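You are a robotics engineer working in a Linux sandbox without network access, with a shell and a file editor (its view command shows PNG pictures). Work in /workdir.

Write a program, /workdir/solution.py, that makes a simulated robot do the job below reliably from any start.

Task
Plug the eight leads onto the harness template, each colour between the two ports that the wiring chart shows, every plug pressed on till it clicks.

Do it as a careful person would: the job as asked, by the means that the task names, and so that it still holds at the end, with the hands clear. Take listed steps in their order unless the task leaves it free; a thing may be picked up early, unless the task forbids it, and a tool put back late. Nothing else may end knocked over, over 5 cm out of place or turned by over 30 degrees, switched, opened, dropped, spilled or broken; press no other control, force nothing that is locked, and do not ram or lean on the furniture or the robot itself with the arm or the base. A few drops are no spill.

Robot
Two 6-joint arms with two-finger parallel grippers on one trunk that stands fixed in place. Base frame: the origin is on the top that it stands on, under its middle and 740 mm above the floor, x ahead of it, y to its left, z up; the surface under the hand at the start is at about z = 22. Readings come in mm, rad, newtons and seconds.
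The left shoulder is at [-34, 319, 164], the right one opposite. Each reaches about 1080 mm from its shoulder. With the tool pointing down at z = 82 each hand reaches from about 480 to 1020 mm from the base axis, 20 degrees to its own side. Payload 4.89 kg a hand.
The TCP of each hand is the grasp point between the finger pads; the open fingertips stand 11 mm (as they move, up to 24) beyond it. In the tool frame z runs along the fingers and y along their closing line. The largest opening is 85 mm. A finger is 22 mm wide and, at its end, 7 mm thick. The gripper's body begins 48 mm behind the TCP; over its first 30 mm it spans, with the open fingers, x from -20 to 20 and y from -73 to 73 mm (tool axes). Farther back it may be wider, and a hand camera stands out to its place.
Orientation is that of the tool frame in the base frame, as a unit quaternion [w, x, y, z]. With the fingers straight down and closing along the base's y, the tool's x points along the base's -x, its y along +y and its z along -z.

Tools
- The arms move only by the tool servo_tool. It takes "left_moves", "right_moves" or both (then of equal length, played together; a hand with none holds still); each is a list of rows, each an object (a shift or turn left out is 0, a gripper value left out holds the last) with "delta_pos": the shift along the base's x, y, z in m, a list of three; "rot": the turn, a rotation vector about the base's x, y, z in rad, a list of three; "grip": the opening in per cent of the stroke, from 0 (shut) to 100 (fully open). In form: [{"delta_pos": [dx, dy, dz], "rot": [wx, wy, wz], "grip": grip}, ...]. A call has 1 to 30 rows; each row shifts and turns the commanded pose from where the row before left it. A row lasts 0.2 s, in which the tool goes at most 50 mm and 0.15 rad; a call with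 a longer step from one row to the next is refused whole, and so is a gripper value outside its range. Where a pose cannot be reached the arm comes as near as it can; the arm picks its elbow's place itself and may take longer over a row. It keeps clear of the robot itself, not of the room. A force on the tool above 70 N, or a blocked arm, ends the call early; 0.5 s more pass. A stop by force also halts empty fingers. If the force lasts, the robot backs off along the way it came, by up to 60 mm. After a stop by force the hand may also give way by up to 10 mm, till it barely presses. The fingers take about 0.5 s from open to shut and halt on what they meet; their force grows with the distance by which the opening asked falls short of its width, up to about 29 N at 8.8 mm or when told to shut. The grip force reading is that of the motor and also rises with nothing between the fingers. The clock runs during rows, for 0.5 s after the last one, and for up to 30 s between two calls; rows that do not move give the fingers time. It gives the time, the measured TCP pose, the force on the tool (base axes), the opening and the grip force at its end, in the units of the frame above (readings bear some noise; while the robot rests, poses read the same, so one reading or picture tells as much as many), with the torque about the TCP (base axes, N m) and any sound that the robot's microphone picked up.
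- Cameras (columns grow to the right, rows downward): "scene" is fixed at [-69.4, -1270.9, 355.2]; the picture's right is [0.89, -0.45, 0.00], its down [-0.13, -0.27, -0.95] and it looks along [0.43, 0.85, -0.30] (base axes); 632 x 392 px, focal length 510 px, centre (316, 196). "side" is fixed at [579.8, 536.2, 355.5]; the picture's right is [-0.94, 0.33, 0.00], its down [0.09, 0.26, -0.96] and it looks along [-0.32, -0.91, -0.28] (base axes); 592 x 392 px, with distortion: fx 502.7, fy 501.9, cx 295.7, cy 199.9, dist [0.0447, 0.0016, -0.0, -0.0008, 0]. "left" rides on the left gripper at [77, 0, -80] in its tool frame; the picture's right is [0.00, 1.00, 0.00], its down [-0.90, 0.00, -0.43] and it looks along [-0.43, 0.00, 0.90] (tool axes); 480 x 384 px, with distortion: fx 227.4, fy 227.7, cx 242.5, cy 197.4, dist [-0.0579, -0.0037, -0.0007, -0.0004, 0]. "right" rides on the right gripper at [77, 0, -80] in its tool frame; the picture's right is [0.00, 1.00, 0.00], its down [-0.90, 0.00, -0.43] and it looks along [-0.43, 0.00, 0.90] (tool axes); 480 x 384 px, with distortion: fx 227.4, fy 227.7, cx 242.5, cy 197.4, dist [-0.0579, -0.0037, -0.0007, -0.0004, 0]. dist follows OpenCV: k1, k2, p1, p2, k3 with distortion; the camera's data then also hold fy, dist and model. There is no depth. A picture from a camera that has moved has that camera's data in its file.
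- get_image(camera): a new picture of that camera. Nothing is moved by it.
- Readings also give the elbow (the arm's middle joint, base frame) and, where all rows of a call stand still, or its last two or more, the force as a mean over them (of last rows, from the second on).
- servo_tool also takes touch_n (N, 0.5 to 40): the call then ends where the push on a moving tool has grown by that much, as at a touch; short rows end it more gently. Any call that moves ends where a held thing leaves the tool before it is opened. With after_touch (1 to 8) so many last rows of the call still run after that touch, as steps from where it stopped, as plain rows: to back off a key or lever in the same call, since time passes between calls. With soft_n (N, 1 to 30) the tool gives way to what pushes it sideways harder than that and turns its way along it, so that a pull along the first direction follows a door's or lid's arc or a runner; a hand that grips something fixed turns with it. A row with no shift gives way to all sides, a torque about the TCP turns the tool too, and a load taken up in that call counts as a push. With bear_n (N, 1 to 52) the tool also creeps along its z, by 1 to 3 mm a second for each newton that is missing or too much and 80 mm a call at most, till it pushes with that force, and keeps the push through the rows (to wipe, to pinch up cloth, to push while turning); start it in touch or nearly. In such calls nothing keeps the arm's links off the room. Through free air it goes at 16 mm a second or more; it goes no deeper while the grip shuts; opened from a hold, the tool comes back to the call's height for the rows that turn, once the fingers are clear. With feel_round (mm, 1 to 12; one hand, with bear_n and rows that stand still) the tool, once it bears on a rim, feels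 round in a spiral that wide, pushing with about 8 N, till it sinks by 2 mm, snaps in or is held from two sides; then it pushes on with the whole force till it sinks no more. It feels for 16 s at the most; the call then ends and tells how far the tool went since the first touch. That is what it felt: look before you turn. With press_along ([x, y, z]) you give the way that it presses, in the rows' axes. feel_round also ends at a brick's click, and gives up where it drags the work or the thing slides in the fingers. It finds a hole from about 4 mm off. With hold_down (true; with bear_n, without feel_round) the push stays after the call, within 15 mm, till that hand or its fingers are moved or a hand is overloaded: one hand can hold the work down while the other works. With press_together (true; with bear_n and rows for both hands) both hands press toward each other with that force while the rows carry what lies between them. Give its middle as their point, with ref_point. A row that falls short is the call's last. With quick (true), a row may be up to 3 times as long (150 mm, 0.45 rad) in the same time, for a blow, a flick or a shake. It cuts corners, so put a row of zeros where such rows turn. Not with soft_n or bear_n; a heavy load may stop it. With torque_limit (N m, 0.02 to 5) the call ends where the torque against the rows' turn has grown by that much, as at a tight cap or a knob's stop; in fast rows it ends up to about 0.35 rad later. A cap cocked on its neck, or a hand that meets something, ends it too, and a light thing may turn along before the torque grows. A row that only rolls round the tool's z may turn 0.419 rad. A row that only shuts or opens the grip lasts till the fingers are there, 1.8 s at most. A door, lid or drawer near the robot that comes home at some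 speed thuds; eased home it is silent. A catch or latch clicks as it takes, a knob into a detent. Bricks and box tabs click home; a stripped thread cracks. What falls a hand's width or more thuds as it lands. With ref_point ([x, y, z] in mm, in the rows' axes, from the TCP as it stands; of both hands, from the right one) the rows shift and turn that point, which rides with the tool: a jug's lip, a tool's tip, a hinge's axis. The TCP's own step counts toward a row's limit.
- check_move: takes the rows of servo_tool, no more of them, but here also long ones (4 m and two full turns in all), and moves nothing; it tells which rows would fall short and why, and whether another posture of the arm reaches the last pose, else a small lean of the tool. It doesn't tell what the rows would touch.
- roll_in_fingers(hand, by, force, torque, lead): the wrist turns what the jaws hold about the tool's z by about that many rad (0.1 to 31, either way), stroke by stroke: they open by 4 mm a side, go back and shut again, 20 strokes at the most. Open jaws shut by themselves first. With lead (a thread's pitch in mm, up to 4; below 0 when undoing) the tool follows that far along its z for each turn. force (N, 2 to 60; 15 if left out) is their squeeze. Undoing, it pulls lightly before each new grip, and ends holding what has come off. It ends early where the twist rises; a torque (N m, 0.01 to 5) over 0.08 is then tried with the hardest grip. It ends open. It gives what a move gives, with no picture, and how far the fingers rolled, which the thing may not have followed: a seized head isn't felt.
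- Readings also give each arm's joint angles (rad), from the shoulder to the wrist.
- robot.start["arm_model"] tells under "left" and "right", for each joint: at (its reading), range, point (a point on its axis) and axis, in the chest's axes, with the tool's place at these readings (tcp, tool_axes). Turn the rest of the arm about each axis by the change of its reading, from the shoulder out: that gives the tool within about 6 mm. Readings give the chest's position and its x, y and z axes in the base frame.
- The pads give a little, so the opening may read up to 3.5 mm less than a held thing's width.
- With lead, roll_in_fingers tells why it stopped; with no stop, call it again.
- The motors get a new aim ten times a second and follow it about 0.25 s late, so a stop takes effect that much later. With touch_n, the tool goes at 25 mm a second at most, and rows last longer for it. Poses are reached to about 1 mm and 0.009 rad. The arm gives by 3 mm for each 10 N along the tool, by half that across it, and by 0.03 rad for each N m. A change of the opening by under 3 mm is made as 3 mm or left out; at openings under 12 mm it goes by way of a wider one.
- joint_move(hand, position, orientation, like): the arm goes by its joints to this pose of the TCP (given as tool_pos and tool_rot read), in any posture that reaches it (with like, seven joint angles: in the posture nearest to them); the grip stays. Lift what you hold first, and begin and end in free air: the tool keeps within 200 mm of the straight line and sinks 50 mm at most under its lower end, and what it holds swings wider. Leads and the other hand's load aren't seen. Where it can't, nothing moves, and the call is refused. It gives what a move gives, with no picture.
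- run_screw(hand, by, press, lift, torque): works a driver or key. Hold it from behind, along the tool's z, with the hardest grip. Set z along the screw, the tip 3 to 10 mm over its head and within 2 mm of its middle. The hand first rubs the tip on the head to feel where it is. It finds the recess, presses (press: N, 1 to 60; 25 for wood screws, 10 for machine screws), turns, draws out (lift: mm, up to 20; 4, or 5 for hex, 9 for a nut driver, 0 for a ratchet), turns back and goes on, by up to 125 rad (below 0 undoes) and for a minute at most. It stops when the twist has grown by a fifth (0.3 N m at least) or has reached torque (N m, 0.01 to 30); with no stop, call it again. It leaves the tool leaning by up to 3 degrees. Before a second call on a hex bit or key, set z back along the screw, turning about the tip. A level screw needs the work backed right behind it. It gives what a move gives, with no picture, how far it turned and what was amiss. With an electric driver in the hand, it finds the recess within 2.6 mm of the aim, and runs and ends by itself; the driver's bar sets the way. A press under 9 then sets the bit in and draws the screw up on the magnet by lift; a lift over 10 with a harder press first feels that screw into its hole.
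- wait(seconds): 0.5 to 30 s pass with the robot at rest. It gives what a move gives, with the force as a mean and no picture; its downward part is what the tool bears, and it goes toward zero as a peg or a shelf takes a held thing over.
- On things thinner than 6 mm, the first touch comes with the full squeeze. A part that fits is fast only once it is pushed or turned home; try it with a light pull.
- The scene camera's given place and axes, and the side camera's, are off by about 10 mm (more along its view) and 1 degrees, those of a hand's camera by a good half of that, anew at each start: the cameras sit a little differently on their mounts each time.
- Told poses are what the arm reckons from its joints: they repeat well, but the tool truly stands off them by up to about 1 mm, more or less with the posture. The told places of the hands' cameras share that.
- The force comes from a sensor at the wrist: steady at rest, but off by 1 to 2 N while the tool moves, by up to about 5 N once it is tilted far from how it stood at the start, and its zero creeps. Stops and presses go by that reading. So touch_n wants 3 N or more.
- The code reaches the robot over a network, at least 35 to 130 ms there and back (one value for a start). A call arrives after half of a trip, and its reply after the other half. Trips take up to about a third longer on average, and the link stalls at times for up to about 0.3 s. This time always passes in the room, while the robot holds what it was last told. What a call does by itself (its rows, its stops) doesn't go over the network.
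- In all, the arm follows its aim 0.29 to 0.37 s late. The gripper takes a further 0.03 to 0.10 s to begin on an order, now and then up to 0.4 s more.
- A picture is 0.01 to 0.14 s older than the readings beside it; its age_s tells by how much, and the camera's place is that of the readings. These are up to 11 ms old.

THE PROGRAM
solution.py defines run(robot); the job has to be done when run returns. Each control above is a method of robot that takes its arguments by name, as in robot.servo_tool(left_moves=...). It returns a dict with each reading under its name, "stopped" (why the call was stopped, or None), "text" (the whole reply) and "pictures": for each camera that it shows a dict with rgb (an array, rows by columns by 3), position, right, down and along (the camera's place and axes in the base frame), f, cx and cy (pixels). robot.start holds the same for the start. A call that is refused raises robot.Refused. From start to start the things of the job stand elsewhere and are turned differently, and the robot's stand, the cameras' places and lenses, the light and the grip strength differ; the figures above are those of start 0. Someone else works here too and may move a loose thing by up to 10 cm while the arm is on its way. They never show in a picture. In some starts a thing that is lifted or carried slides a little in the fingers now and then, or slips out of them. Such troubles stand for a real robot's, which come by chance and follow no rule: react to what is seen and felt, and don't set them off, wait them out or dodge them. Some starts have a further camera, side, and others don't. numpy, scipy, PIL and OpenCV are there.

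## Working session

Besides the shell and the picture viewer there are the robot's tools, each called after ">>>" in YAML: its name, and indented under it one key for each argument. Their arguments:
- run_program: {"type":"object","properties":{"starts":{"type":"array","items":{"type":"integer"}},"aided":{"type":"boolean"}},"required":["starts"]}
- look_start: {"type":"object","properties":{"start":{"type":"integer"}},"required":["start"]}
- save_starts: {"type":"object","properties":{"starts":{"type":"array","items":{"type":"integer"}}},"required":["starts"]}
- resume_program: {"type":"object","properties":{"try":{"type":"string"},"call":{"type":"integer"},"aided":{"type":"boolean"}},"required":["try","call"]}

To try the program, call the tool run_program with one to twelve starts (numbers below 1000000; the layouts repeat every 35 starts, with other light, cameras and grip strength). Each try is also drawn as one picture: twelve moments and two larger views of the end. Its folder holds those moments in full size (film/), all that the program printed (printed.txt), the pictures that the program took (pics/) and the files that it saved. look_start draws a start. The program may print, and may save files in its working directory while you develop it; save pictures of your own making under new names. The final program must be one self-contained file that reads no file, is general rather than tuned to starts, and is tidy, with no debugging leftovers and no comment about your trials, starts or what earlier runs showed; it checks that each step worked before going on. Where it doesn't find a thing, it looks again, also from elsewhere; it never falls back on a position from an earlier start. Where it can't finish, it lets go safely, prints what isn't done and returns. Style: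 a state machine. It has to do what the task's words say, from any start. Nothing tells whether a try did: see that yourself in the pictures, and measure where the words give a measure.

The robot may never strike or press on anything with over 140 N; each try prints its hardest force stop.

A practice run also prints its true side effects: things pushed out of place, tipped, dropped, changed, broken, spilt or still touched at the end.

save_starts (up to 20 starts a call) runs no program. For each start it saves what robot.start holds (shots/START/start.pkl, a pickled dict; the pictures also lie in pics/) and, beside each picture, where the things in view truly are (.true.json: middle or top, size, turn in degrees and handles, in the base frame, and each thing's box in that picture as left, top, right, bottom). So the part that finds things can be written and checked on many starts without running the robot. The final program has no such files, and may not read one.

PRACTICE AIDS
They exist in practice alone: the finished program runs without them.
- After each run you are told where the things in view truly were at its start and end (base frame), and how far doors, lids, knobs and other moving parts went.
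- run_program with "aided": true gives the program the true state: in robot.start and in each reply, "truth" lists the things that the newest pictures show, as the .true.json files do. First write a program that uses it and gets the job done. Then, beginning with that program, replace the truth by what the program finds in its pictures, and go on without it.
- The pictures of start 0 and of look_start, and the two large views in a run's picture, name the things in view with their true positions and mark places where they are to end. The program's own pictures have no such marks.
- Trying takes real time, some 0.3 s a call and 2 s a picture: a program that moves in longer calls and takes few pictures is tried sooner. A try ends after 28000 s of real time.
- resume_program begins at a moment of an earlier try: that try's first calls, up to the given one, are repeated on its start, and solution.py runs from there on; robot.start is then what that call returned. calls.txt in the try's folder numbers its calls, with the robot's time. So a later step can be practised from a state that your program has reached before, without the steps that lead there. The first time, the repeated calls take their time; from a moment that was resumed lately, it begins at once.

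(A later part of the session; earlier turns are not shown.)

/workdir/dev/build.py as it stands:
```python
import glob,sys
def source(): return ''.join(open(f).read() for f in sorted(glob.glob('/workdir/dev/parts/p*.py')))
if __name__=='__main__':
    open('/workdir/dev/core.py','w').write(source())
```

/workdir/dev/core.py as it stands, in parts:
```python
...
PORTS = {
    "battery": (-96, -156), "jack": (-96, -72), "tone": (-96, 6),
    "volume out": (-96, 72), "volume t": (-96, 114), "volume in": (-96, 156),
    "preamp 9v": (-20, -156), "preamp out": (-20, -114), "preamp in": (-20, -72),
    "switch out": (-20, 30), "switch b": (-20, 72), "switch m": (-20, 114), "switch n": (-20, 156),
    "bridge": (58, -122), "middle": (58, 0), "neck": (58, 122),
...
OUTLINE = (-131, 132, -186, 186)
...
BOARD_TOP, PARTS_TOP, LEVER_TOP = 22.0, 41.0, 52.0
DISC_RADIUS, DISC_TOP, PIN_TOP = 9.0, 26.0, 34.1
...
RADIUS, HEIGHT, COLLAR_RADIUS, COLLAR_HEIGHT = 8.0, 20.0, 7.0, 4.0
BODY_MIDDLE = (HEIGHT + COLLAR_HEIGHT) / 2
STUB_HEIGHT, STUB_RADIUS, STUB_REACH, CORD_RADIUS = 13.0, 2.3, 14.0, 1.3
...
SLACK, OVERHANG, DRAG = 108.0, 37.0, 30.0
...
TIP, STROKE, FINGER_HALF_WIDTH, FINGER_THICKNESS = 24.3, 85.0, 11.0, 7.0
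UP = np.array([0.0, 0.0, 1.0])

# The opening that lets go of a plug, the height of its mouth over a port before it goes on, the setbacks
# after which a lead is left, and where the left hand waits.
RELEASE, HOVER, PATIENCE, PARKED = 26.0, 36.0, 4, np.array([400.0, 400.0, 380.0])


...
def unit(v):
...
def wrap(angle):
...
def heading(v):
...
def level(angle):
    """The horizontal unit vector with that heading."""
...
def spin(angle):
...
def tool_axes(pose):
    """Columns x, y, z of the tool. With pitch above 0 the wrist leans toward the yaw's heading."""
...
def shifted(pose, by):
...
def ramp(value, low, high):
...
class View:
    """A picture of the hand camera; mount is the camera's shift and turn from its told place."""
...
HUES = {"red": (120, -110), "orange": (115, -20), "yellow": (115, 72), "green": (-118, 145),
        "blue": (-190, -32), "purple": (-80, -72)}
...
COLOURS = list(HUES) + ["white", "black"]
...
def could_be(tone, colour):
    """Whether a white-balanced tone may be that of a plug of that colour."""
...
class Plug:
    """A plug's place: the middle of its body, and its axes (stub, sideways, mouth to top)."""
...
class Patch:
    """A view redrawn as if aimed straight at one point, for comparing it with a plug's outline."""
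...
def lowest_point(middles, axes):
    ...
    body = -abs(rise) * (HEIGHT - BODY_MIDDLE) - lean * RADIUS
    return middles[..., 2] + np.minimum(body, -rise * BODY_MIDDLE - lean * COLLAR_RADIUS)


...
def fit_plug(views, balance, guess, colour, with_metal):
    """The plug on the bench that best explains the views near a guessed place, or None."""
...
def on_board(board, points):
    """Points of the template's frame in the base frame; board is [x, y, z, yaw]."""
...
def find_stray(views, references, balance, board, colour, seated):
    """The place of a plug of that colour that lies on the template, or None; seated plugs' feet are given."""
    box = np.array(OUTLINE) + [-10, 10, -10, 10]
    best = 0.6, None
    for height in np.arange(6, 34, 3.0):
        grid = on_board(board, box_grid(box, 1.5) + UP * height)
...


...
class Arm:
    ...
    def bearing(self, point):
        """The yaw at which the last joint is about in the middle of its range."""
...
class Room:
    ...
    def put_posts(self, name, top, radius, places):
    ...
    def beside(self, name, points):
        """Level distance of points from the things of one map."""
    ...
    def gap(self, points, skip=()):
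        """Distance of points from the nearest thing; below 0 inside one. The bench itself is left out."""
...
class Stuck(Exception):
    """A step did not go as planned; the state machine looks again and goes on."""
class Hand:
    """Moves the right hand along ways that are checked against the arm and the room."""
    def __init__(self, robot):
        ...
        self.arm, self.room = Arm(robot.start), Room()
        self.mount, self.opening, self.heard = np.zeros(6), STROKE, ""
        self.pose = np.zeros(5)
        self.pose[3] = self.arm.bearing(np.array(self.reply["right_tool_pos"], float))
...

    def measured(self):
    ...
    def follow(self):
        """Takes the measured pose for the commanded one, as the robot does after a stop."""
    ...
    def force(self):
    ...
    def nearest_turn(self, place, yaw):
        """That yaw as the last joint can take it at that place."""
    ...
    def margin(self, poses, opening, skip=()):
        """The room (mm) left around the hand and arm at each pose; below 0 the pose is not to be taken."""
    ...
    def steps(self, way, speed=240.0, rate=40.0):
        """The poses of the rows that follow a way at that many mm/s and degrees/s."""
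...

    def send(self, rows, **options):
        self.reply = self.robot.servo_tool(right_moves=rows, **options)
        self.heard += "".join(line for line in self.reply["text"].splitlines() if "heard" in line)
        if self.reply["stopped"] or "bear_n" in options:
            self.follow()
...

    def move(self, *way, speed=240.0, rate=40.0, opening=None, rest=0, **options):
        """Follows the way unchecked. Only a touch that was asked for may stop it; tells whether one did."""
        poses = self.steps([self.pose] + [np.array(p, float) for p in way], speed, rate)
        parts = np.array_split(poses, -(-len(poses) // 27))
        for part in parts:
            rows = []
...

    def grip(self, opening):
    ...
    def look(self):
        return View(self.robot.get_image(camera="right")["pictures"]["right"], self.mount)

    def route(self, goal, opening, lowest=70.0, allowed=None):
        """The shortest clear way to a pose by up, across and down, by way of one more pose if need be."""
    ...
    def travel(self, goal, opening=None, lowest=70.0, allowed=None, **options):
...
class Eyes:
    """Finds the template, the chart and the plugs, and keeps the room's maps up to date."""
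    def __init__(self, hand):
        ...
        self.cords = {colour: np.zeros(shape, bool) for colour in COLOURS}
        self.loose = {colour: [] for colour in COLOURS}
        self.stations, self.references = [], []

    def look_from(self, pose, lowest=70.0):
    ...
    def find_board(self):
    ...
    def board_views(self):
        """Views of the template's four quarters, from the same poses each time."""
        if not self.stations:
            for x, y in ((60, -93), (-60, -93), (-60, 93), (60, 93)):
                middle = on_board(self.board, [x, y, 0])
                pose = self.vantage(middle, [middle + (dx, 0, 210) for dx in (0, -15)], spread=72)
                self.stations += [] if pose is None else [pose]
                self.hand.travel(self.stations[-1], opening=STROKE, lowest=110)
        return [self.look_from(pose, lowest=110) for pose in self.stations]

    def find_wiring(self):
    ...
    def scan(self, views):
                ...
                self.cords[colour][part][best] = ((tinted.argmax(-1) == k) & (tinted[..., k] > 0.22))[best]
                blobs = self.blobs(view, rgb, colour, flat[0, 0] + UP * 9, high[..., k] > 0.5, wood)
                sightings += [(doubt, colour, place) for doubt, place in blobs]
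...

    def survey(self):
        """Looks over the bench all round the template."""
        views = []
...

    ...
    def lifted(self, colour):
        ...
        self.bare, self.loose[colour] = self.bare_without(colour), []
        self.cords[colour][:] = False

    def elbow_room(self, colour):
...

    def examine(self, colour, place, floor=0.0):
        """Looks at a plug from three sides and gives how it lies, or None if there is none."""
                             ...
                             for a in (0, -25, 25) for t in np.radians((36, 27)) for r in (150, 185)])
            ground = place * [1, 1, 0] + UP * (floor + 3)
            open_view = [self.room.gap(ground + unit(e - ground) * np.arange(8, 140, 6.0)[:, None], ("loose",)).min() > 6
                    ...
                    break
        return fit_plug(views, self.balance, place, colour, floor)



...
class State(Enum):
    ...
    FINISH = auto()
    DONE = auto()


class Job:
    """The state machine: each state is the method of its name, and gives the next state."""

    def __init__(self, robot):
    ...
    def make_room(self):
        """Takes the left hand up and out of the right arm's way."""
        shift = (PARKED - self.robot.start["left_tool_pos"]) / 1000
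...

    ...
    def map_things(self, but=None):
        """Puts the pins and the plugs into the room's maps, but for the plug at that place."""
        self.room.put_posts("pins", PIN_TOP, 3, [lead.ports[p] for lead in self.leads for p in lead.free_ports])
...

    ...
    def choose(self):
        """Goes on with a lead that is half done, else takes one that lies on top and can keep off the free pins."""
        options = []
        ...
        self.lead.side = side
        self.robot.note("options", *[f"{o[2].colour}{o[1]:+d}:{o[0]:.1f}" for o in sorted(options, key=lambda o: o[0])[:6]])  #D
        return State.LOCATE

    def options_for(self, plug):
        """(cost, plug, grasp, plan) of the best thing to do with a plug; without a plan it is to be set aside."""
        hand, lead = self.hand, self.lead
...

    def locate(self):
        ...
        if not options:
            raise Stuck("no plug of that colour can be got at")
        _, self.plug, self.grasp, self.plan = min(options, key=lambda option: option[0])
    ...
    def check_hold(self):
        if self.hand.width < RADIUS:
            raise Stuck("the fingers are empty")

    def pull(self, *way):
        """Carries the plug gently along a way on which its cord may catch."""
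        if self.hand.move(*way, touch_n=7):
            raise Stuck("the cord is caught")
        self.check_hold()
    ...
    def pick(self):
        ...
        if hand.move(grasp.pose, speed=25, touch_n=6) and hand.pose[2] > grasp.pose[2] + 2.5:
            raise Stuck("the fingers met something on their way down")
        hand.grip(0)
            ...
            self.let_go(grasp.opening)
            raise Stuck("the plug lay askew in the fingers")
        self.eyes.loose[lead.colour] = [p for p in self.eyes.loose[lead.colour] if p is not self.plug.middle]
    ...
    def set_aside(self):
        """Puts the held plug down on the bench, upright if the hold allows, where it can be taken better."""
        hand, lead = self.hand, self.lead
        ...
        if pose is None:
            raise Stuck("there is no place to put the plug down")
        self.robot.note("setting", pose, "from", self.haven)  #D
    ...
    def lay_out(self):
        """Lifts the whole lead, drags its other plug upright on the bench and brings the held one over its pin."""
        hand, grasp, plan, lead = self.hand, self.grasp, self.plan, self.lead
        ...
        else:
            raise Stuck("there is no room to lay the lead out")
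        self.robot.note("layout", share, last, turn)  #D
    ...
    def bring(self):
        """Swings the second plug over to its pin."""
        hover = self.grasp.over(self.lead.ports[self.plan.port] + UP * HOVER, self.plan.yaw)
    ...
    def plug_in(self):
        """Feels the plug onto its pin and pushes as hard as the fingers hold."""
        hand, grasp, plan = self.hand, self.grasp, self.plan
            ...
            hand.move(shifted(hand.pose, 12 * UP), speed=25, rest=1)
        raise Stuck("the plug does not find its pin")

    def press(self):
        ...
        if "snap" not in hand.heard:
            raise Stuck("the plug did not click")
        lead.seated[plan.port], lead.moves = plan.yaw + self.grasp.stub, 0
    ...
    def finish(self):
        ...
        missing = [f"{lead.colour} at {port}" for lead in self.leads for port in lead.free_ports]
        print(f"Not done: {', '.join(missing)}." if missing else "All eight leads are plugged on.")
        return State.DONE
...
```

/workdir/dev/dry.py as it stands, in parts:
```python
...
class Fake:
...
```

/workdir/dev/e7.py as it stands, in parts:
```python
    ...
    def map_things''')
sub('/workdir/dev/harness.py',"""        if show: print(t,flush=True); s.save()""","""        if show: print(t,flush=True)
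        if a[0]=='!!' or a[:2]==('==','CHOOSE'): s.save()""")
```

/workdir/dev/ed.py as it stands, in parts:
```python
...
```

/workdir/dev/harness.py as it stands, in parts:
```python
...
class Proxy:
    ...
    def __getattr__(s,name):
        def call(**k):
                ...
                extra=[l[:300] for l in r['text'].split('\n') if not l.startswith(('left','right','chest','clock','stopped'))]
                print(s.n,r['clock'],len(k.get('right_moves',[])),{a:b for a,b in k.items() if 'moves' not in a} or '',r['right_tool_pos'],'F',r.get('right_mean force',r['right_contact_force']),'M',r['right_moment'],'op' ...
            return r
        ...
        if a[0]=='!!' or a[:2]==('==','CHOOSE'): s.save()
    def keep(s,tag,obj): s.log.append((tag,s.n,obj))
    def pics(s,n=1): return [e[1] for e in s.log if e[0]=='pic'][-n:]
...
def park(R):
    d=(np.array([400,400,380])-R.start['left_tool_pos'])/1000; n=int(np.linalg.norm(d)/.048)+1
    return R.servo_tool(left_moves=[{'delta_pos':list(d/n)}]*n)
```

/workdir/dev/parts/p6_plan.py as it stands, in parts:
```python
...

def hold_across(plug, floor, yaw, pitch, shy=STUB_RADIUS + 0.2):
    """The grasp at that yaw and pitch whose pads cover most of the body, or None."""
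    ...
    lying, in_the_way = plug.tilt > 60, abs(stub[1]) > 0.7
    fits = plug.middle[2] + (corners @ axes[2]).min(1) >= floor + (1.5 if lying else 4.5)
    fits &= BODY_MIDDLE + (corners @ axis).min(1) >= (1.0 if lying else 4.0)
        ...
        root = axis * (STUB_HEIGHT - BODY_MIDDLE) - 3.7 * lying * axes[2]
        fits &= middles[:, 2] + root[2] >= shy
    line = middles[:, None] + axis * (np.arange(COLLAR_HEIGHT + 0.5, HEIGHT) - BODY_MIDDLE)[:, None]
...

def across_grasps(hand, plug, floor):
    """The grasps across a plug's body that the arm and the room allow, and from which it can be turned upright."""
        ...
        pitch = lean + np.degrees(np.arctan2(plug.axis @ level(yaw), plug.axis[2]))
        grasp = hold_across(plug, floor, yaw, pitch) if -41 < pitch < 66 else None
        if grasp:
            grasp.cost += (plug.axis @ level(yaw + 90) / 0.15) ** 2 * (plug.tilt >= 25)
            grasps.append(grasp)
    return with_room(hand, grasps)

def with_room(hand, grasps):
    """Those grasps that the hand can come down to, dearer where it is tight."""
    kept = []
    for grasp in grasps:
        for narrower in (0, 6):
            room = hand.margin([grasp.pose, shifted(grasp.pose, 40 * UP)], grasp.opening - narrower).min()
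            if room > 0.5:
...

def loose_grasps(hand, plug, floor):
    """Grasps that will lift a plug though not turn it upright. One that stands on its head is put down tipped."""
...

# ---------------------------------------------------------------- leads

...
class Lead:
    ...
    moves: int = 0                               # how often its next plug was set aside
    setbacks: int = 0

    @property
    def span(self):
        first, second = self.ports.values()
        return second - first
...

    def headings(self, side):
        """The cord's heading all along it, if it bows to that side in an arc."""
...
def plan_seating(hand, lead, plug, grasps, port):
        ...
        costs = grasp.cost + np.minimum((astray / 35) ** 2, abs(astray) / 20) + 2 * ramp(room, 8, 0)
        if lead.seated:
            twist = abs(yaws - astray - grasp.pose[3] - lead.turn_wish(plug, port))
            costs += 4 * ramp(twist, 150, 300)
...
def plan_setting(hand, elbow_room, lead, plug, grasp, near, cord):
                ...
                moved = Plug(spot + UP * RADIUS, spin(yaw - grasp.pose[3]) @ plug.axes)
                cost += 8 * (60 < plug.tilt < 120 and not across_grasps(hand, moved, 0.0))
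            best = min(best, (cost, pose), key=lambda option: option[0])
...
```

```bash
cd /workdir/dev; cat > f4.py <<'E'
from ed import sub
# ---- p1
sub('p1','''# The opening that lets go of a plug, the height of its mouth over a port before it goes on, the setbacks
# after which a lead is left, and where the left hand waits.
RELEASE, HOVER, PATIENCE, PARKED = 26.0, 36.0, 4, np.array([400.0, 400.0, 380.0])
''','''RELEASE = 26.0                             # the opening that lets go of a plug
HOVER = 36.0                               # the height of a plug's mouth over its port before it goes on
HARDEST_PUSH = 50.0                        # N
PATIENCE, ALL_PATIENCE = 12, 50            # the setbacks after which a lead is left, and the whole job
PARKED = np.array([400.0, 400.0, 380.0])   # where the left hand waits
''')
# ---- p2
sub('p2','''    return middles[..., 2] + np.minimum(body, -rise * BODY_MIDDLE - lean * COLLAR_RADIUS)''',
'''    stub = axes[..., 2, 0] * STUB_REACH + rise * (STUB_HEIGHT - BODY_MIDDLE) - CORD_RADIUS
    return middles[..., 2] + np.min([body, stub, -rise * BODY_MIDDLE - lean * COLLAR_RADIUS], 0)''')
# ---- p3
sub('p3','''    """The place of a plug of that colour that lies on the template, or None; seated plugs' feet are given."""
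    box = np.array(OUTLINE) + [-10, 10, -10, 10]
    best = 0.6, None
    for height in np.arange(6, 34, 3.0):''','''    """(likelihood, place) of a plug of that colour on the template, leaving out those seated at the given places."""
    box = np.array(OUTLINE) + [-10, 10, -10, 10]
    best = 0.0, None
    for height in np.arange(8, 30, 4.0):''')
# ---- p4
sub('p4','''        self.mount, self.opening, self.heard = np.zeros(6), STROKE, ""
''','''        self.mount, self.opening = np.zeros(6), STROKE
        self.clicks = self.pops = 0
''')
sub('p4','''    def send(self, rows, **options):
        self.reply = self.robot.servo_tool(right_moves=rows, **options)
        self.heard += "".join(line for line in self.reply["text"].splitlines() if "heard" in line)
''','''    def listen(self, reply):
        sounds = " ".join(line for line in reply["text"].splitlines() if "heard" in line)
        self.clicks += sounds.count("snap")
        self.pops += sounds.count("pop")
        return reply

    def send(self, rows, **options):
        self.reply = self.listen(self.robot.servo_tool(right_moves=rows, **options))
''')
sub('p4','''        parts = np.array_split(poses, -(-len(poses) // 27))
''','''        # The force reading shifts as the tool turns, so a call that feels for a touch turns by little.
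        turned = np.cumsum(np.hypot(*np.diff(np.vstack([self.pose, poses]), axis=0)[:, 3:].T)) * ("touch_n" in options)
        parts = [part for run in np.split(poses, np.flatnonzero(np.diff(turned // 35)) + 1)
                 for part in np.array_split(run, -(-len(run) // 26))]
''')
sub('p4','''        return View(self.robot.get_image(camera="right")["pictures"]["right"], self.mount)''',
'''        return View(self.listen(self.robot.get_image(camera="right"))["pictures"]["right"], self.mount)''')
# ---- p5
sub('p5','''        self.loose = {colour: [] for colour in COLOURS}
''','''        self.hints = {colour: np.zeros(shape, np.float32) for colour in COLOURS}
        self.loose = {colour: [] for colour in COLOURS}
''')
sub('p5','''        if not self.stations:
            for x, y in ((60, -93), (-60, -93), (-60, 93), (60, 93)):
                middle = on_board(self.board, [x, y, 0])
                pose = self.vantage(middle, [middle + (dx, 0, 210) for dx in (0, -15)], spread=72)
                self.stations += [] if pose is None else [pose]
                self.hand.travel(self.stations[-1], opening=STROKE, lowest=110)
        return [self.look_from(pose, lowest=110) for pose in self.stations]
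''','''        if self.stations:
            return [self.look_from(pose, lowest=110) for pose in self.stations]
        stations, views = [], []
        for x, y in ((60, -93), (-60, -93), (-60, 93), (60, 93)):
            middle = on_board(self.board, [x, y, 0])
            pose = self.vantage(middle, [middle + (dx, 0, 210) for dx in (0, -15)], spread=72)
            if pose is not None:
                stations.append(pose)
                views.append(self.look_from(pose, lowest=110))
        self.stations = stations
        return views

    def stray(self, colour, seated):
        return find_stray(self.board_views(), self.references, self.balance, self.board, colour, seated)
''')
sub('p5','''                blobs = self.blobs(''','''                self.hints[colour][part][best] = high[..., k][best]
                blobs = self.blobs(''')
sub('p5','''    def survey(self):
''','''    def hunches(self, colour, centre, reach):
        """The few places within reach where the bench shows most of a colour, be it no whole plug."""
        room, places = self.room, []
        allowed = (np.linalg.norm((room.grid - centre)[..., :2], axis=-1) < reach) & (room.layers["clutter"][1] > 4)
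        allowed &= (room.layers["board"][1] > 0) & (room.layers["edge"][1] > 0) & (room.layers["loose"][1] > 2)
        density = cv2.GaussianBlur(self.hints[colour] * allowed, (0, 0), 2.8)
        while len(places) < 3 and density.max() > 0.3:
            places.append(room.grid[np.unravel_index(density.argmax(), density.shape)] + UP * 11)
            density[np.linalg.norm((room.grid - places[-1])[..., :2], axis=-1) < 25] = 0
        return places

    def survey(self):
''')
sub('p5','''        self.cords[colour][:] = False
''','''        self.cords[colour][:] = self.hints[colour][:] = False
''')
sub('p5','''    def examine(self, colour, place, floor=0.0):''','''    def examine(self, colour, place):''')
sub('p5','''UP * (floor + 3)''','''UP * 3''')
sub('p5','''        return fit_plug(views, self.balance, place, colour, floor)

''','''        fits = []
        for with_metal in (False, True):
            plug = fit_plug(views, self.balance, place, colour, with_metal)
            fits += [plug] if plug and plug.match > 0.45 else []
            if fits and fits[0].match > 0.75:
                break
        return max(fits, key=lambda fit: fit.match, default=None)
''')
# ---- p6
sub('p6','''def hold_across(plug, floor, yaw, pitch, shy=STUB_RADIUS + 0.2):''','''def hold_across(plug, yaw, pitch):''')
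sub('p6','''>= floor + (1.5 if lying else 4.5)''','''>= (1.5 if lying else 4.5)''')
sub('p6','''root[2] >= shy''','''root[2] >= STUB_RADIUS + 0.2''')
sub('p6','''def across_grasps(hand, plug, floor):''','''def across_grasps(hand, plug):''')
sub('p6','''hold_across(plug, floor, yaw, pitch) if''','''hold_across(plug, yaw, pitch) if''')
sub('p6','''            grasps.append(grasp)
    return with_room''','''            grasp.cost += 4 * ramp(pitch, 35, 50) * (not grasp.firm)
            grasps.append(grasp)
    return with_room''')
sub('p6','''    """Those grasps that the hand can come down to, dearer where it is tight."""
    kept = []
    for grasp in grasps:
        for narrower in (0, 6):
''','''    """Those grasps that the hand can come down to and shut in, dearer where it is tight."""
    kept = []
    for grasp in grasps:
        if hand.margin(grasp.pose, 2 * RADIUS, skip=("pins",))[0] < 0:
            continue
        for narrower in (0, 6):
''')
import re
s=open('parts/p6_plan.py').read()
a=s.index('def loose_grasps'); b=s.index('# ---------------------------------------------------------------- leads')
s=s[:a]+'''def loose_grasps(hand, plug, floor=0.0):
    """Grasps that will lift a plug though not turn it upright. One on its head is put down with its stub up."""
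    grasps, on_head = [], plug.tilt > 120
    for turn, pitch in itertools.product(range(0, 360, 90 if 60 < plug.tilt < 120 else 20), (0, -20, 20, -35, 35)):
        yaw = hand.nearest_turn(plug.middle, heading(plug.axis) + turn)
        final = np.clip(pitch - 90 * on_head * np.sign(plug.stub @ level(yaw)), -40, 60)
        axes, final_axes = tool_axes([0, 0, 0, yaw, pitch]), tool_axes([0, 0, 0, yaw, final])
        corner, final_corner = FINGER_HALF_WIDTH * abs(np.sin(np.radians([pitch, final])))
        turned = final_axes @ axes.T @ plug.axes
        cost = 4 * (plug.stub @ axes[:, 1]) ** 2 + (9 - abs(final - pitch) / 10 if on_head else (pitch / 20) ** 2)
        for aside in (0, -6, 6):
            tip = np.r_[plug.middle[:2], floor + max(3.2 + 0.8 * corner, 2 + corner)] + aside * level(yaw)
            middle = (plug.middle - tip) @ axes
            height = max(-lowest_point(np.zeros(3), turned), middle @ final_axes[2] + final_corner + 2)
            grasps.append(Grasp(np.r_[tip, yaw, pitch], 36.0, middle - height * final_axes[2], final,
                                heading(-turned[:, 2] if on_head else plug.stub) - yaw, cost + abs(aside) / 4))
    return with_room(hand, grasps)


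'''+s[b:]
open('parts/p6_plan.py','w').write(s)
sub('p6','''    setbacks: int = 0
''','''    setbacks: int = 0
    lost: int = 0                                # how often in a row none of its plugs was found
    failures: list = field(default_factory=list)  # the poses of grasps that came to nothing
    shunned: np.ndarray = None                   # the place of a plug by which the lead would not come free
''')
sub('p6','''    def headings(self, side):''','''    def reaches(self, place):
        return not self.seated or np.linalg.norm(place - self.anchor) < self.length + 25

    def shuns(self, place):
        return self.shunned is not None and np.linalg.norm((place - self.shunned)[:2]) < 25

    def warily(self, grasps):
        """The grasps, best first, made dearer where they are like one that failed."""
        for grasp in grasps:
            grasp.cost += 3 * sum((abs(grasp.pose - pose) < (15, 15, 15, 25, 18)).all() for pose in self.failures)
        return sorted(grasps, key=lambda grasp: grasp.cost)

    def headings(self, side):''')
sub('p6','''    if lead.seated:
        costs += 50 * ramp(''','''    costs += 6 * ramp(hand.room.beside("loose", spots), 35, 5) + 50 * (hand.room.beside("board", spots) < 15)
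    if lead.seated:
        costs += 50 * ramp(''')
sub('p6','''not across_grasps(hand, moved, 0.0))''','''not across_grasps(hand, moved))''')
E
python f4.py
cat > parts/p7_job.py <<'E'


# ---------------------------------------------------------------- the job

class State(Enum):
    MAKE_ROOM = auto()
    FIND_TEMPLATE = auto()
    READ_CHART = auto()
    SURVEY = auto()
    CHOOSE = auto()
    LOCATE = auto()
    SEARCH = auto()
    PICK = auto()
    SET_ASIDE = auto()
    LAY_OUT = auto()
    BRING = auto()
    PLUG_IN = auto()
    PRESS = auto()
    CHECK = auto()
    RECOVER = auto()
    WITHDRAW = auto()
    REPORT = auto()
    DONE = auto()


class Job:
    """The state machine: each state is the method of its name, and gives the next state."""

    def __init__(self, robot):
        self.robot, self.hand = robot, Hand(robot)
        self.eyes, self.room = Eyes(self.hand), self.hand.room
        self.leads, self.lead = [], None
        self.plug = self.grasp = self.plan = None
        self.haven = None                 # near where the held plug may be put down, and a point of its cord
        self.resume = State.MAKE_ROOM     # where to go on after a setback
        self.failed, self.setbacks = None, 0

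    def run(self):
        state = State.MAKE_ROOM
        while state is not State.DONE:
            try:
                self.robot.note("==", state.name, self.lead and self.lead.colour)  #D
                state = getattr(self, state.name.lower())()
            except (Stuck, self.robot.Refused):
                self.robot.trouble(state.name, self.lead and self.lead.colour)  #D
                self.failed, self.setbacks = state, self.setbacks + 1
                if state is State.WITHDRAW:
                    state = State.REPORT
                else:
                    state = State.RECOVER if self.setbacks < ALL_PATIENCE + 5 else State.WITHDRAW

    # -------------------------------------------------------- getting to know the bench

    def make_room(self):
        """Takes the left hand up and out of the right arm's way."""
        shift = (PARKED - self.hand.reply["left_tool_pos"]) / 1000
        count = int(np.linalg.norm(shift) / 0.048) + 1
        self.hand.reply = self.robot.servo_tool(left_moves=[{"delta_pos": list(shift / count)}] * count)
        if np.linalg.norm(PARKED - self.hand.reply["left_tool_pos"]) > 50:
            raise Stuck("the left hand is still in the way")
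        return State.FIND_TEMPLATE

    def find_template(self):
        self.resume = State.FIND_TEMPLATE
        self.eyes.find_board()
        self.robot.keep("cal", (self.eyes.board, self.hand.mount, self.eyes.balance))  #D
        return State.READ_CHART

    def read_chart(self):
        self.eyes.find_wiring()
        self.leads = [Lead(colour, {name: on_board(self.eyes.board, [*PORTS[name], DISC_TOP - BOARD_TOP])
                                    for name in names}) for colour, names in self.eyes.wiring.items()]
        self.map_things()
        return State.SURVEY

    def survey(self):
        self.resume = State.SURVEY
        self.eyes.references = self.eyes.board_views()
        self.robot.keep("board", ("empty", self.robot.pics(len(self.eyes.stations))))  #D
        self.eyes.survey()
        e = self.eyes; self.robot.keep("survey", (e.bench.copy(), e.bare.copy(), dict(e.loose), self.room.layers["clutter"][1] < 0, e.chart))  #D
        self.resume = State.CHOOSE
        return State.CHOOSE

    def seats(self):
        return [lead.ports[port] for lead in self.leads for port in lead.seated]

    def map_things(self, but=None):
        """Puts the pins and the plugs into the room's maps, but for the plug at that place."""
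        self.room.put_posts("pins", PIN_TOP, 3, [lead.ports[p] for lead in self.leads for p in lead.free_ports])
        self.room.put_posts("seated", DISC_TOP + HEIGHT, RADIUS, self.seats())
        self.room.put_posts("loose", HEIGHT, RADIUS + 2, [p for places in self.eyes.loose.values() for p in places
                                                          if but is None or np.linalg.norm((p - but)[:2]) > 9])

    # -------------------------------------------------------- what to take next

    def choose(self):
        """Goes on with a lead that is half done, else takes one that lies on top and can keep off the free pins."""
        if self.hand.pops:
            return State.CHECK
        options = []
        for lead in self.leads:
            if not lead.free_ports or lead.setbacks >= PATIENCE:
                continue
            pins = [other.ports[p] for other in self.leads if other is not lead for p in other.free_ports]
            elbow_room = self.eyes.elbow_room(lead.colour)
            for lead.side in [lead.side] if lead.seated else [1, -1]:
                clear = np.linalg.norm(lead.bow(lead.side)[:, None] - np.array(pins + [UP * 1000]), axis=-1).min()
                rest = min(resting_spot(self.hand, elbow_room, lead, p, lead.stub_wish(p))[1] for p in lead.free_ports)
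                cost = 12 * ramp(clear, 42, 0) + rest + 40 * lead.buried + 3 * lead.setbacks + 70 * lead.lost
                options.append((cost - 100 * len(lead.seated) - 20 * bool(lead.moves), lead.side, lead))
        if not options or self.setbacks >= ALL_PATIENCE:
            return State.WITHDRAW
        _, side, self.lead = min(options, key=lambda option: option[0])
        self.lead.side = side
        self.robot.note("options", *[f"{o[2].colour}{o[1]:+d}:{o[0]:.1f}" for o in sorted(options, key=lambda o: o[0])[:6]])  #D
        return State.LOCATE

    def locate(self):
        """Looks where the lead's loose plugs were last seen, and on the template if one is missing there."""
        lead, eyes = self.lead, self.eyes
        known = [p for p in eyes.loose[lead.colour] if lead.reaches(p)]
        view = eyes.glance(known[:2]) if known else None
        places = [p for p in eyes.loose[lead.colour] if lead.reaches(p)]
        if view and len(places) > 1 and not (lead.seated or lead.buried or lead.moves):
            whole = eyes.wholeness(view, lead.colour)
            self.robot.note("whole", whole)  #D
            if whole < 0.55:
                lead.buried = 1.0 - whole
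                return State.CHOOSE
        if len(places) < len(lead.free_ports) and (lead.seated or lead.setbacks) and self.plan_for_stray(0.6):
            return State.PICK
        return State.PICK if self.plan_for(places) else State.SEARCH

    def search(self):
        """Looks for the lead all over the bench and the template, and follows up mere hints of its colour."""
        lead, eyes = self.lead, self.eyes
        centre, reach = (lead.anchor, lead.length + 25) if lead.seated else (eyes.board[:3], 700)
        self.map_things()
        if lead.seated and not lead.lost and self.plan_for(eyes.hunches(lead.colour, centre, reach)):
            return State.PICK
        eyes.survey()
        self.map_things()
        places = [p for p in eyes.loose[lead.colour] if lead.reaches(p)]
        if self.plan_for(places + eyes.hunches(lead.colour, centre, reach)):
            return State.PICK
        if self.plan_for_stray(0.45 if lead.lost < 2 else 0.3):
            return State.PICK
        lead.lost += 1
        raise Stuck("no plug of that colour can be got at")

    def options_for(self, plug):
        """(cost, plug, grasp, plan) of the best thing to do with a plug; without a plan it is to be set aside."""
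        hand, lead = self.hand, self.lead
        self.map_things(but=plug.middle)
        grasps, shunned = lead.warily(across_grasps(hand, plug)), 200 * lead.shuns(plug.middle)
        firm = [grasp for grasp in grasps if grasp.firm or lead.moves >= 5]
        plans = [plan for plan in (plan_seating(hand, lead, plug, firm, port) for port in lead.free_ports) if plan]
        if plans:
            for plan in plans if not lead.seated else ():
                plan.spot, cost = resting_spot(hand, self.eyes.elbow_room(lead.colour), lead, plan.port,
                                               plan.yaw + plan.grasp.stub)
                plan.cost += cost
            plan = min(plans, key=lambda plan: plan.cost)
            return [(plan.cost + shunned, plug, plan.grasp, plan)]
        others = grasps[:1] + lead.warily(loose_grasps(hand, plug))[:1]
        return [(50 + shunned + grasp.cost + 12 * (not grasp.cover), plug, grasp, None) for grasp in others]

    def plan_for(self, places):
        """Looks closely at plugs on the bench and plans for the handiest; tells whether there is one."""
        lead, eyes, options = self.lead, self.eyes, []
        self.map_things()
        for place in sorted(places[:2], key=lambda p: 100 * lead.shuns(p) - min(self.room.gap(p[None], ("loose",))[0], 60)) + places[2:]:
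            plug = eyes.examine(lead.colour, place)
            self.robot.exam(lead.colour, place, plug)  #D
            eyes.loose[lead.colour] = [p for p in eyes.loose[lead.colour] if p is not place]
            if plug:
                eyes.loose[lead.colour].append(plug.middle)
                options += self.options_for(plug)
                if any(plan and grasp.cost < 2.5 and cost < 50 for cost, _, grasp, plan in options):
                    break
        if options:
            _, self.plug, self.grasp, self.plan = min(options, key=lambda option: option[0])
            middle, cord = self.plug.middle, eyes.cord_toward(lead.colour, self.plug.middle)
            self.map_things(but=middle)
            self.haven = middle, middle + 55 * level(heading(self.plug.stub)) if cord is None else cord
            self.robot.plan(self)  #D
        return bool(options)

    def plan_for_stray(self, least):
        """Plans to take a plug of the lead off the template; tells whether there is one that likely."""
        lead, eyes = self.lead, self.eyes
        likelihood, place = eyes.stray(lead.colour, self.seats())
        self.robot.note("stray", lead.colour, likelihood, place)  #D
        if likelihood < least:
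            return False
        self.map_things()
        self.plug = Plug(place, np.eye(3))
        floor = max(place[2] - 16, BOARD_TOP + 2 * (self.room.beside("pins", place) < 16))
        grasps = lead.warily(loose_grasps(self.hand, self.plug, floor))
        if grasps:
            port = next(iter(lead.seated), min(lead.ports, key=lambda name: np.linalg.norm(lead.ports[name] - place)))
            spot, _ = resting_spot(self.hand, eyes.elbow_room(lead.colour), lead, port, lead.stub_wish(port))
            near = spot if lead.seated or not eyes.loose[lead.colour] else 0.6 * eyes.loose[lead.colour][0] + 0.4 * place
            self.grasp, self.plan, self.haven = grasps[0], None, (near, place)
            self.robot.plan(self)  #D
        return bool(grasps)

    # -------------------------------------------------------- carrying a plug

    def check_hold(self):
        if self.hand.width < RADIUS:
            raise Stuck("the fingers are empty")

    def pull(self, *way):
        """Carries the plug gently along a way on which its cord may catch."""
        if self.hand.move(*way, touch_n=7):
            raise Stuck("the cord is caught")
        self.check_hold()

    def let_go(self, opening):
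        self.hand.grip(opening)
        self.hand.move(shifted(self.hand.pose, 32 * UP), speed=60)

    def mouth(self):
        tip, axes = self.hand.measured()
        return tip + axes @ self.grasp.mouth

    def pick(self):
        hand, grasp, lead, middle = self.hand, self.grasp, self.lead, self.plug.middle
        lead.lost = 0
        hand.travel(shifted(grasp.pose, 35 * UP), opening=grasp.opening, lowest=60, rest=2)
        if hand.move(grasp.pose, speed=25, touch_n=6) and hand.pose[2] > grasp.pose[2] + (2.5 if grasp.cover else 6):
            raise Stuck("the fingers met something on their way down")
        hand.grip(0)
        self.check_hold()
        self.robot.snap("gripped", self)  #D
        if grasp.cover and abs(hand.width - 2 * RADIUS) > 1.5:
            hand.grip(grasp.opening)
            raise Stuck("the plug lay askew in the fingers")
        self.eyes.loose[lead.colour] = [p for p in self.eyes.loose[lead.colour] if p is not middle]
        start, tight = hand.pose, 20 - self.room.beside("board", middle)
        if tight > 0 and middle[2] < BOARD_TOP:
            ways = level(np.arange(0, 360, 15.0))
            start = shifted(start, ways[self.room.beside("board", middle + 30 * ways).argmax()] * tight + 2 * UP)
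            self.pull(start)
        inward = unit((self.haven[1] - start[:3]) * [1, 1, 0]) * (tight < 0)
        self.pull(shifted(start, 12 * UP), shifted(start, 42 * UP + 6 * inward))
        if not self.plan:
            return State.SET_ASIDE
        return State.BRING if lead.seated else State.LAY_OUT

    def set_aside(self):
        """Puts the held plug down on the bench, upright if the hold allows, where it can be taken better."""
        hand, lead = self.hand, self.lead
        pose = plan_setting(hand, self.eyes.elbow_room(lead.colour), lead, self.plug, self.grasp, *self.haven)
        if pose is None:
            raise Stuck("there is no place to put the plug down")
        self.robot.note("setting", pose, "from", self.haven)  #D
        height = max(min(hand.pose[2], 85) if lead.seated else hand.pose[2], 45)
        self.pull(*hand.route(shifted(pose, 25 * UP), RELEASE, height,
                              lambda poses: (poses[self.room.beside("board", poses) < 12, 2] > height - 25).all()))
        hand.move(shifted(pose, -1.5 * UP), speed=15, touch_n=3)
        self.robot.note("set at", hand.pose[2] - pose[2])  #D
        self.robot.snap("set", self)  #D
        place = self.mouth() * [1, 1, 0] + UP * BODY_MIDDLE
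        self.eyes.loose[lead.colour].insert(0, place)
        if self.failed in (State.PICK, State.LAY_OUT) and not lead.seated:
            lead.shunned = place
        self.let_go(self.grasp.opening)
        lead.moves += 1
        lead.setbacks += lead.moves > 3
        self.failed = None
        return State.CHOOSE

    def lay_out(self):
        """Lifts the whole lead, drags its other plug upright on the bench and brings the held one over its pin."""
        hand, grasp, plan, lead = self.hand, self.grasp, self.plan, self.lead
        port, length = lead.ports[plan.port], lead.length
        hover = grasp.over(port + UP * HOVER, plan.yaw)
        turn = wrap(heading(plan.spot - port) - plan.yaw - grasp.stub)
        for share, last in itertools.product((1, 0.8, 0.5, 0), (6, 5, 3)):
            yaw = plan.yaw + share * turn
            back = -level(yaw + grasp.stub)
            high, *way = [grasp.over(plan.spot + back * out + UP * height, yaw) for out, height in (
                (OVERHANG - DRAG, length + 60), (OVERHANG - DRAG, length - 18), (0.36 * length - DRAG, 0.93 * length - 12),
                (0.57 * length - 0.7 * DRAG, 0.82 * length - 9), (0.75 * length - 0.3 * DRAG, 0.66 * length - 6),
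                (0.87 * length, 0.5 * length - 3))[:last]]
            way += [np.r_[hover[:2], max(0.4 * length, hover[2]), hover[3:]], hover]
            if hand.margin(hand.steps([high] + way, 100), RELEASE).min() > 1:
                break
        else:
            raise Stuck("there is no room to lay the lead out")
        self.robot.note("layout", share, last, turn)  #D
        other = (self.eyes.loose[lead.colour] or [self.haven[1]])[0]
        peeled = np.r_[other[:2] + OVERHANG * unit((hand.pose[:3] - other)[:2]), high[2], hand.pose[3], grasp.pitch]
        midway = (hand.pose + peeled) / 2 + 0.3 * (peeled - hand.pose) * [-0.6, -0.6, 0, 0, 0]
        if hand.margin(hand.steps([hand.pose, midway, peeled], 100)[2:], RELEASE).min() > 2:
            self.pull(midway, peeled)
        else:
            self.pull(*hand.route(high, RELEASE, high[2], lambda poses: poses[len(poses) // 2:, 2].min() > high[2] - 40))
        self.eyes.lifted(lead.colour)
        for each in self.leads:
            each.buried = 0.0
        self.eyes.loose[lead.colour] = [plan.spot + UP * BODY_MIDDLE]
        self.haven = plan.spot + 0.3 * length * back, plan.spot
        hand.travel(high, lowest=high[2], speed=130, rest=4)
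        self.check_hold()
        hand.move(way[0], speed=50, rest=4)
        self.pull(*way[1:-2])
        hand.move(*way[-2:], speed=50, rest=2)
        return State.PLUG_IN

    def bring(self):
        """Swings the second plug over to its pin."""
        hover = self.grasp.over(self.lead.ports[self.plan.port] + UP * HOVER, self.plan.yaw)
        self.pull(*plan_swing(self.hand, self.lead, self.grasp, hover))
        self.hand.move(hover, rest=2)
        return State.PLUG_IN

    # -------------------------------------------------------- seating a plug

    def plug_in(self):
        """Feels the plug onto its pin and pushes as hard as the fingers hold."""
        hand, grasp, plan = self.hand, self.grasp, self.plan
        port, pin = self.lead.ports[plan.port], PIN_TOP - DISC_TOP
        self.robot.snap("hover", self)  #D
        hand.clicks = 0
        push = float(np.clip(0.6 * hand.reply["right_grasp_force"], 10, 28)) if grasp.firm else 5.0
        for reach in (4, 7):
            self.check_hold()
            hand.move(grasp.over(port + UP * (pin + 4), plan.yaw), speed=25, touch_n=5)
            ended = hand.send([{}] * 3, bear_n=push, feel_round=reach, press_along=[0, 0, -1]) or ""
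            self.robot.note("felt", (self.mouth() - port) @ spin(plan.yaw), hand.clicks)  #D
            self.check_hold()
            if hand.clicks or "sank" in ended and self.mouth()[2] < port[2] + pin - 1:
                self.let_go(RELEASE)
                return State.PRESS
            self.robot.snap("missed", self)  #D
            hand.move(shifted(hand.pose, 12 * UP), speed=25, rest=1)
        raise Stuck("the plug does not find its pin")

    def touch_top(self, port):
        """Brings the shut fingers down on the plug at a port; gives how far it stands proud, or None without one."""
        hand, top = self.hand, port + UP * HEIGHT
        options = np.array([(*top, yaw, pitch) for pitch in (0, 15, -15, 25, -25, 35, -35, 45)
                            for yaw in np.r_[hand.pose[3], hand.arm.bearing(top) + np.arange(-160, 161, 20)]])
        options[:, :3] += tool_axes(options)[:, :, 0] * FINGER_HALF_WIDTH * np.sign(options[:, 4:])
        room = np.minimum(hand.margin(options + [0, 0, 4, 0, 0], 0), hand.margin(options + [0, 0, 20, 0, 0], 0))
        pose = options[np.argmin(abs(options[:, 4]) + abs(options[:, 3] - hand.pose[3]) / 15 + 1000 * (room < 3))]
        hand.travel(shifted(pose, 15 * UP), opening=0, rest=2)
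        return hand.pose[2] - pose[2] if hand.move(shifted(pose, -3 * UP), speed=12, touch_n=5) else None

    def push_home(self):
        """Presses on the touched plug harder and harder till it clicks, and rocks it if it does not."""
        hand = self.hand
        for _ in range(16):
            if not hand.clicks and hand.force[2] < HARDEST_PUSH - 4:
                hand.move(shifted(hand.pose, -(2.0 if hand.force[2] < 35 else 1.2) * UP))
        eased = shifted(hand.pose, 2 * UP)
        for way in level(np.arange(0, 360, 90.0)):
            if not hand.clicks:
                hand.move(shifted(eased, 4 * way), speed=10)
        self.robot.note("pressed", hand.force, hand.measured()[0], hand.clicks)  #D

    def back_off(self):
        self.hand.move(np.r_[self.hand.pose[:2], DISC_TOP + HEIGHT + 35, self.hand.pose[3:]], speed=60, rest=1)

    def press(self):
        """Presses on the plug's top with the shut fingers, unless it has clicked already."""
        hand, plan, lead = self.hand, self.plan, self.lead
        if not hand.clicks:
            proud = self.touch_top(lead.ports[plan.port])
            self.robot.note("top", proud)  #D
            if proud is not None and proud < 7.2:
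                self.push_home()
            self.back_off()
        if not hand.clicks:
            raise Stuck("the plug did not click")
        lead.seated[plan.port] = plan.yaw + self.grasp.stub
        lead.moves, lead.shunned, self.failed = 0, None, None
        self.robot.note("seated", lead.colour, plan.port)  #D
        if not lead.free_ports:
            self.eyes.lifted(lead.colour)
        self.map_things()
        return State.CHOOSE

    def check(self):
        """After a plug was heard to come off, feels which ones still sit and presses home those that stand proud."""
        hand = self.hand
        for lead, port in [(lead, port) for lead in self.leads for port in lead.seated]:
            hand.clicks, proud = 0, self.touch_top(lead.ports[port])
            self.robot.note("checked", lead.colour, port, proud)  #D
            if proud is not None and proud > 1.8:
                self.push_home()
            self.back_off()
            if proud is None:
                del lead.seated[port]
                lead.setbacks += 1
        hand.pops = 0
        self.map_things()
        return State.CHOOSE

    # -------------------------------------------------------- when something goes wrong, and at the end

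    def free_hand(self):
        """Lowers what the hand holds as far as it can, lets go and rises."""
        hand = self.hand
        if hand.opening == 0 and hand.width > RADIUS:
            poses = hand.pose - np.outer(np.arange(0, hand.pose[2], 4.0), [0, 0, 1, 0, 0])
            poses = poses[:np.argmax(np.r_[hand.margin(poses, RELEASE) < 6, True])]
            if len(poses):
                hand.move(poses[-1], touch_n=4)
        hand.grip(max(RELEASE, hand.width + 8))
        hand.move(shifted(hand.pose, UP * max(100 - hand.pose[2], 10)), speed=60, rest=1)

    def recover(self):
        """Puts a plug that is still held down on the bench, else frees the hand and has things looked at again."""
        hand, lead, handled = self.hand, self.lead, self.failed in HANDLING
        self.robot.snap("trouble", self)  #D
        hand.follow()
        if lead:
            lead.setbacks += 1
        if handled:
            lead.failures.append(self.grasp.pose)
            if hand.opening == 0 and hand.width > RADIUS and self.failed is not State.SET_ASIDE:
                return State.SET_ASIDE
            if self.failed is not State.PRESS:
                self.eyes.loose[lead.colour].insert(0, hand.pose[:3] * [1, 1, 0] + UP * BODY_MIDDLE)
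        self.free_hand()
        self.failed = None
        return self.resume

    def withdraw(self):
        self.free_hand()
        if self.leads:
            self.hand.travel(np.r_[self.eyes.board[:3] + [20, 0, 170], 0, 15], opening=STROKE, lowest=120, rest=1)
            self.eyes.board_views(); self.robot.keep("board", ("end", self.robot.pics(len(self.eyes.stations))))  #D
        return State.REPORT

    def report(self):
        missing = [f"the {lead.colour} plug at {port}" for lead in self.leads for port in lead.free_ports]
        if not self.leads:
            print("Not done: no lead is plugged on, as the template or the chart could not be read.")
        else:
            print(f"Not done: {', '.join(missing)}." if missing else "All eight leads are plugged on.")
        return State.DONE


def run(robot):
    Job(robot).run()
E
python - <<'E'
from ed import sub
sub('p7','''    DONE = auto()

''','''    DONE = auto()


HANDLING = (State.PICK, State.SET_ASIDE, State.LAY_OUT, State.BRING, State.PLUG_IN, State.PRESS)

''')
sub('/workdir/dev/harness.py','''    def keep(s,''','''    def trouble(s,*a): s.note('!!',*a,str(sys.exc_info()[1])[:150])
    def keep(s,''')
E
python build.py; python -c "import core"; cat dry.py | head -50
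```

```text
from t12 import *
import time,collections,traceback
WIRING=dict(red=('battery','preamp 9v'),black=('jack','preamp out'),orange=('preamp in','volume out'),purple=('tone','volume t'),green=('switch out','volume in'),blue=('bridge','switch b'),yellow=('middle','switch m'),white=('neck','switch n'))
class Fake:
    class Refused(Exception): pass
    def __init__(s,start,verbose):
        s.start=start; s.p=np.array(start['right_tool_pos'],float); w,x,y,z=start['right_tool_rot']; s.R=Rotation.from_quat([x,y,z,w]); s.op=85; s.t=0; s.v=verbose; s.lines=[]; s.pressing=False
    def servo_tool(s,right_moves=(),**k):
        for r in right_moves:
            d=np.array(r.get('delta_pos',[0,0,0]))*1000; w=np.array(r.get('rot',[0,0,0])); assert np.linalg.norm(d)<=50 and np.linalg.norm(w)<=.15
            s.p+=d; s.R=Rotation.from_rotvec(w)*s.R; s.t+=max(.2,np.linalg.norm(d)/25*('touch_n' in k))
            if 'grip' in r: s.op=r['grip']*.85 or (16 if len(right_moves)==1 else 0)
        st=None; tx=''; s.t+=.6
        if 'feel_round' in k: s.p[2]-=8; st='it sank'; tx='heard: snap'; s.t+=7
        x,y,z,w=s.R.as_quat()
        return {'right_tool_pos':s.p.copy(),'right_tool_rot':[w,x,y,z],'right_opening':s.op,'right_contact_force':[0,0,0],'right_grasp_force':30,'stopped':st,'text':tx}
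    def note(s,*a,**k):
        t=' '.join(str(round(float(x),1)) if isinstance(x,(float,np.floating)) else str(x) for x in a); s.lines.append(t)
        if s.v or a[0]=='!!': print(t)
    def keep(s,*a): pass
    snap=keep; exam=keep
    def pics(s,n): return []
    def plan(s,j): s.note('plan',j.plug.middle,j.plug.tilt,j.grasp.pose,j.grasp.cover,j.plan and (j.plan.port,round(j.plan.yaw),round(j.plan.cost,1),j.plan.spot))
def setup(run,verbose=False):
    s=int(run.split('start')[1]); H,E,L,P=world(s,'../runs/'+run)
    sv=[e for e in L if e[0]=='survey'][0]; ns=[n for n in P.order if n<=sv[1]][-7:]
    R=Fake(H.robot.start,verbose); H.robot=R
    it=iter(ns); lf=E.look_from; E.look_from=lambda *a,**k: View(P[next(it)],H.mount); E.bench[:]=False; E.loose={c:[] for c in COLOURS}; del H.room.layers['clutter']; E.survey()
    E.look_from=lambda pose,lowest=70.: H.travel(pose,opening=STROKE,lowest=lowest,rest=1)
    J=Job(R); J.hand,J.eyes,J.room=H,E,H.room
    E.wiring=WIRING; E.find_wiring=lambda:None; E.survey=lambda:None
    J.make_room=lambda:State.READ_CHART
    return J,H,E,R
def dry(run,seed,verbose=False,plying=.4):
    rng=np.random.default_rng(seed); J,H,E,R=setup(run,verbose)
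    E.scan=lambda v:None
    def examine(colour,place,floor=0.):
        import core; keep=core.fit_plug; core.fit_plug=lambda *a:None
        try: Eyes.examine(E,colour,place)
        finally: core.fit_plug=keep
        l=J.lead; h=heading(l.anchor-place)+rng.normal()*30 if l.seated else rng.uniform(0,360)
        if rng.random()>(plying if not l.moves or J.grasp.cover else 1): return Plug(place*[1,1,0]+12*UP,plug_axes(level(h),UP))
        if l.moves and not J.grasp.cover: return Plug(place*[1,1,0]+8*UP,spin(J.set_yaw-J.grasp.pose[3])@J.plug.axes)
        a=level(h+rng.choice([-90,90])); r=np.radians(rng.choice([-20,10,40,80]))
        return Plug(place*[1,1,0]+8*UP,plug_axes(level(h)*np.cos(r)+UP*np.sin(r),a))
    E.examine=examine; sa=J.set_aside
    def set_aside():
        r=sa(); J.set_yaw=H.pose[3]; return r
    J.set_aside=set_aside
    t=time.time(); J.run(); c=collections.Counter(l.split()[1] for l in R.lines if l.startswith('=='))
```

```bash
cd /workdir/dev; cat > f5.py <<'E'
from ed import sub
sub('p7','''            if proud is None:
                del''','''            if proud is None or proud > 3.5 and not hand.clicks:
                del''')
sub('p7','''            if self.failed is not State.PRESS:
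''','''            if self.room.beside("board", hand.pose) > 5:
''')
sub('p7','''        self.pull(*hand.route(shifted(pose, 25 * UP), RELEASE, height,
                              lambda poses: (poses[self.room.beside("board", poses) < 12, 2] > height - 25).all()))
''','''        self.pull(*hand.route(shifted(pose, 25 * UP), RELEASE, height, over_board=height - 20))
''')
sub('p7','''            self.pull(*hand.route(high, RELEASE, high[2], lambda poses: poses[len(poses) // 2:, 2].min() > high[2] - 40))''',
'''            self.pull(hand.route(high, RELEASE, high[2], over_board=high[2] - 40)[0])''')
sub('p4','''lowest=70.0, allowed=None):
        """The shortest''','''lowest=70.0, over_board=None):
        """The shortest''')
sub('p4','''            if (self.margin(poses, opening) >= need).all() and (allowed is None or allowed(poses)):
''','''            if over_board and (poses[self.room.beside("board", poses) < 0, 2] < over_board).any():
                continue
            if (self.margin(poses, opening) >= need).all():
''')
sub('p4','''lowest=70.0, allowed=None, **options):''','''lowest=70.0, **options):''')
sub('p4','''width, lowest, allowed), opening''','''width, lowest), opening''')
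sub('p5','''        allowed &= (room.layers["board"][1] > 0) & (room.layers["edge"][1] > 0) & (room.layers["loose"][1] > 2)
''','''        allowed &= (room.layers["board"][1] > 0) & ((room.layers["loose"][1] > 2) | (colour in HUES))
''')
sub('p2','''    patches = [Patch(v, balance, guess, colour) for v in views]
    turns =''','''    patches = [Patch(v, balance, guess, colour) for v in views]
    tones = np.vstack([p.rgb[p.valid & (p.body > 0.5) & (np.linalg.norm(p.grid, axis=-1) < 10)] for p in patches])
    if not len(tones) or not could_be(np.median(tones, 0), colour):
        return None
    turns =''')
E
python f5.py; python build.py; sed -n 50,70p dry.py
sed -i "s/def examine(colour,place,floor=0.)/def examine(colour,place)/; s/    snap=keep; exam=keep/    snap=keep; exam=keep\n    def trouble(s,*a): s.note('!!',*a,sys.exc_info()[1])/; s/^import time,/import sys,time,/; s/E.wiring=WIRING;/E.stray=lambda *a:(0,None); E.wiring=WIRING;/" dry.py
cat > t24.py <<'E'
import numpy as np,core,collections
from core import *
from harness import loadlog
bad=0;n=0;cross=collections.Counter()
class Stop(Exception): pass
def stop(*a,**k): raise Stop
core.plug_axes=stop
for s in (0,2,3,12,13,18):
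    L,P=loadlog(f'../runs/015_start{s}'); board,mount,bal=[e[2] for e in L if e[0]=='cal'][0]
    for e in L:
        if e[0]=='exam' and e[2][3] is not None and e[2][3].match>.45:
            c,p,ns,f=e[2]; views=[View(P[k],mount) for k in ns]; n+=1
            for cc in COLOURS:
                try: ok=fit_plug(views,bal,f.middle,cc,f.tilt>150) is not None
                except Stop: ok=True
                if cc==c and not ok: print('rejected',s,c,f.middle,f.match,f.tilt)
                if cc!=c and ok: cross[c,cc]+=1
print(n,cross)
E
(python t24.py > t24.out 2>&1 &); timeout 500 python dry.py 015_start7 015_start2 2>&1 | tail -30; cat t24.out
```

```text
    t=time.time(); J.run(); c=collections.Counter(l.split()[1] for l in R.lines if l.startswith('=='))
    print(run,seed,'cpu',round(time.time()-t),'sim',round(R.t),'aside',c['SET_ASIDE'],[l.split()[2][:3] for l in R.lines if l.startswith('== LAY')],[l[7:14] for l in R.lines if l.startswith('layout')])
if __name__=='__main__':
    for s in sys.argv[2:]: dry('013_start'+s,int(sys.argv[1]),len(sys.argv)==3)
Traceback (most recent call last):
  File "/workdir/dev/dry.py", line 54, in <module>
    for s in sys.argv[2:]: dry('013_start'+s,int(sys.argv[1]),len(sys.argv)==3)
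                                             ~~~^^^^^^^^^^^^^
ValueError: invalid literal for int() with base 10: '015_start7'
```

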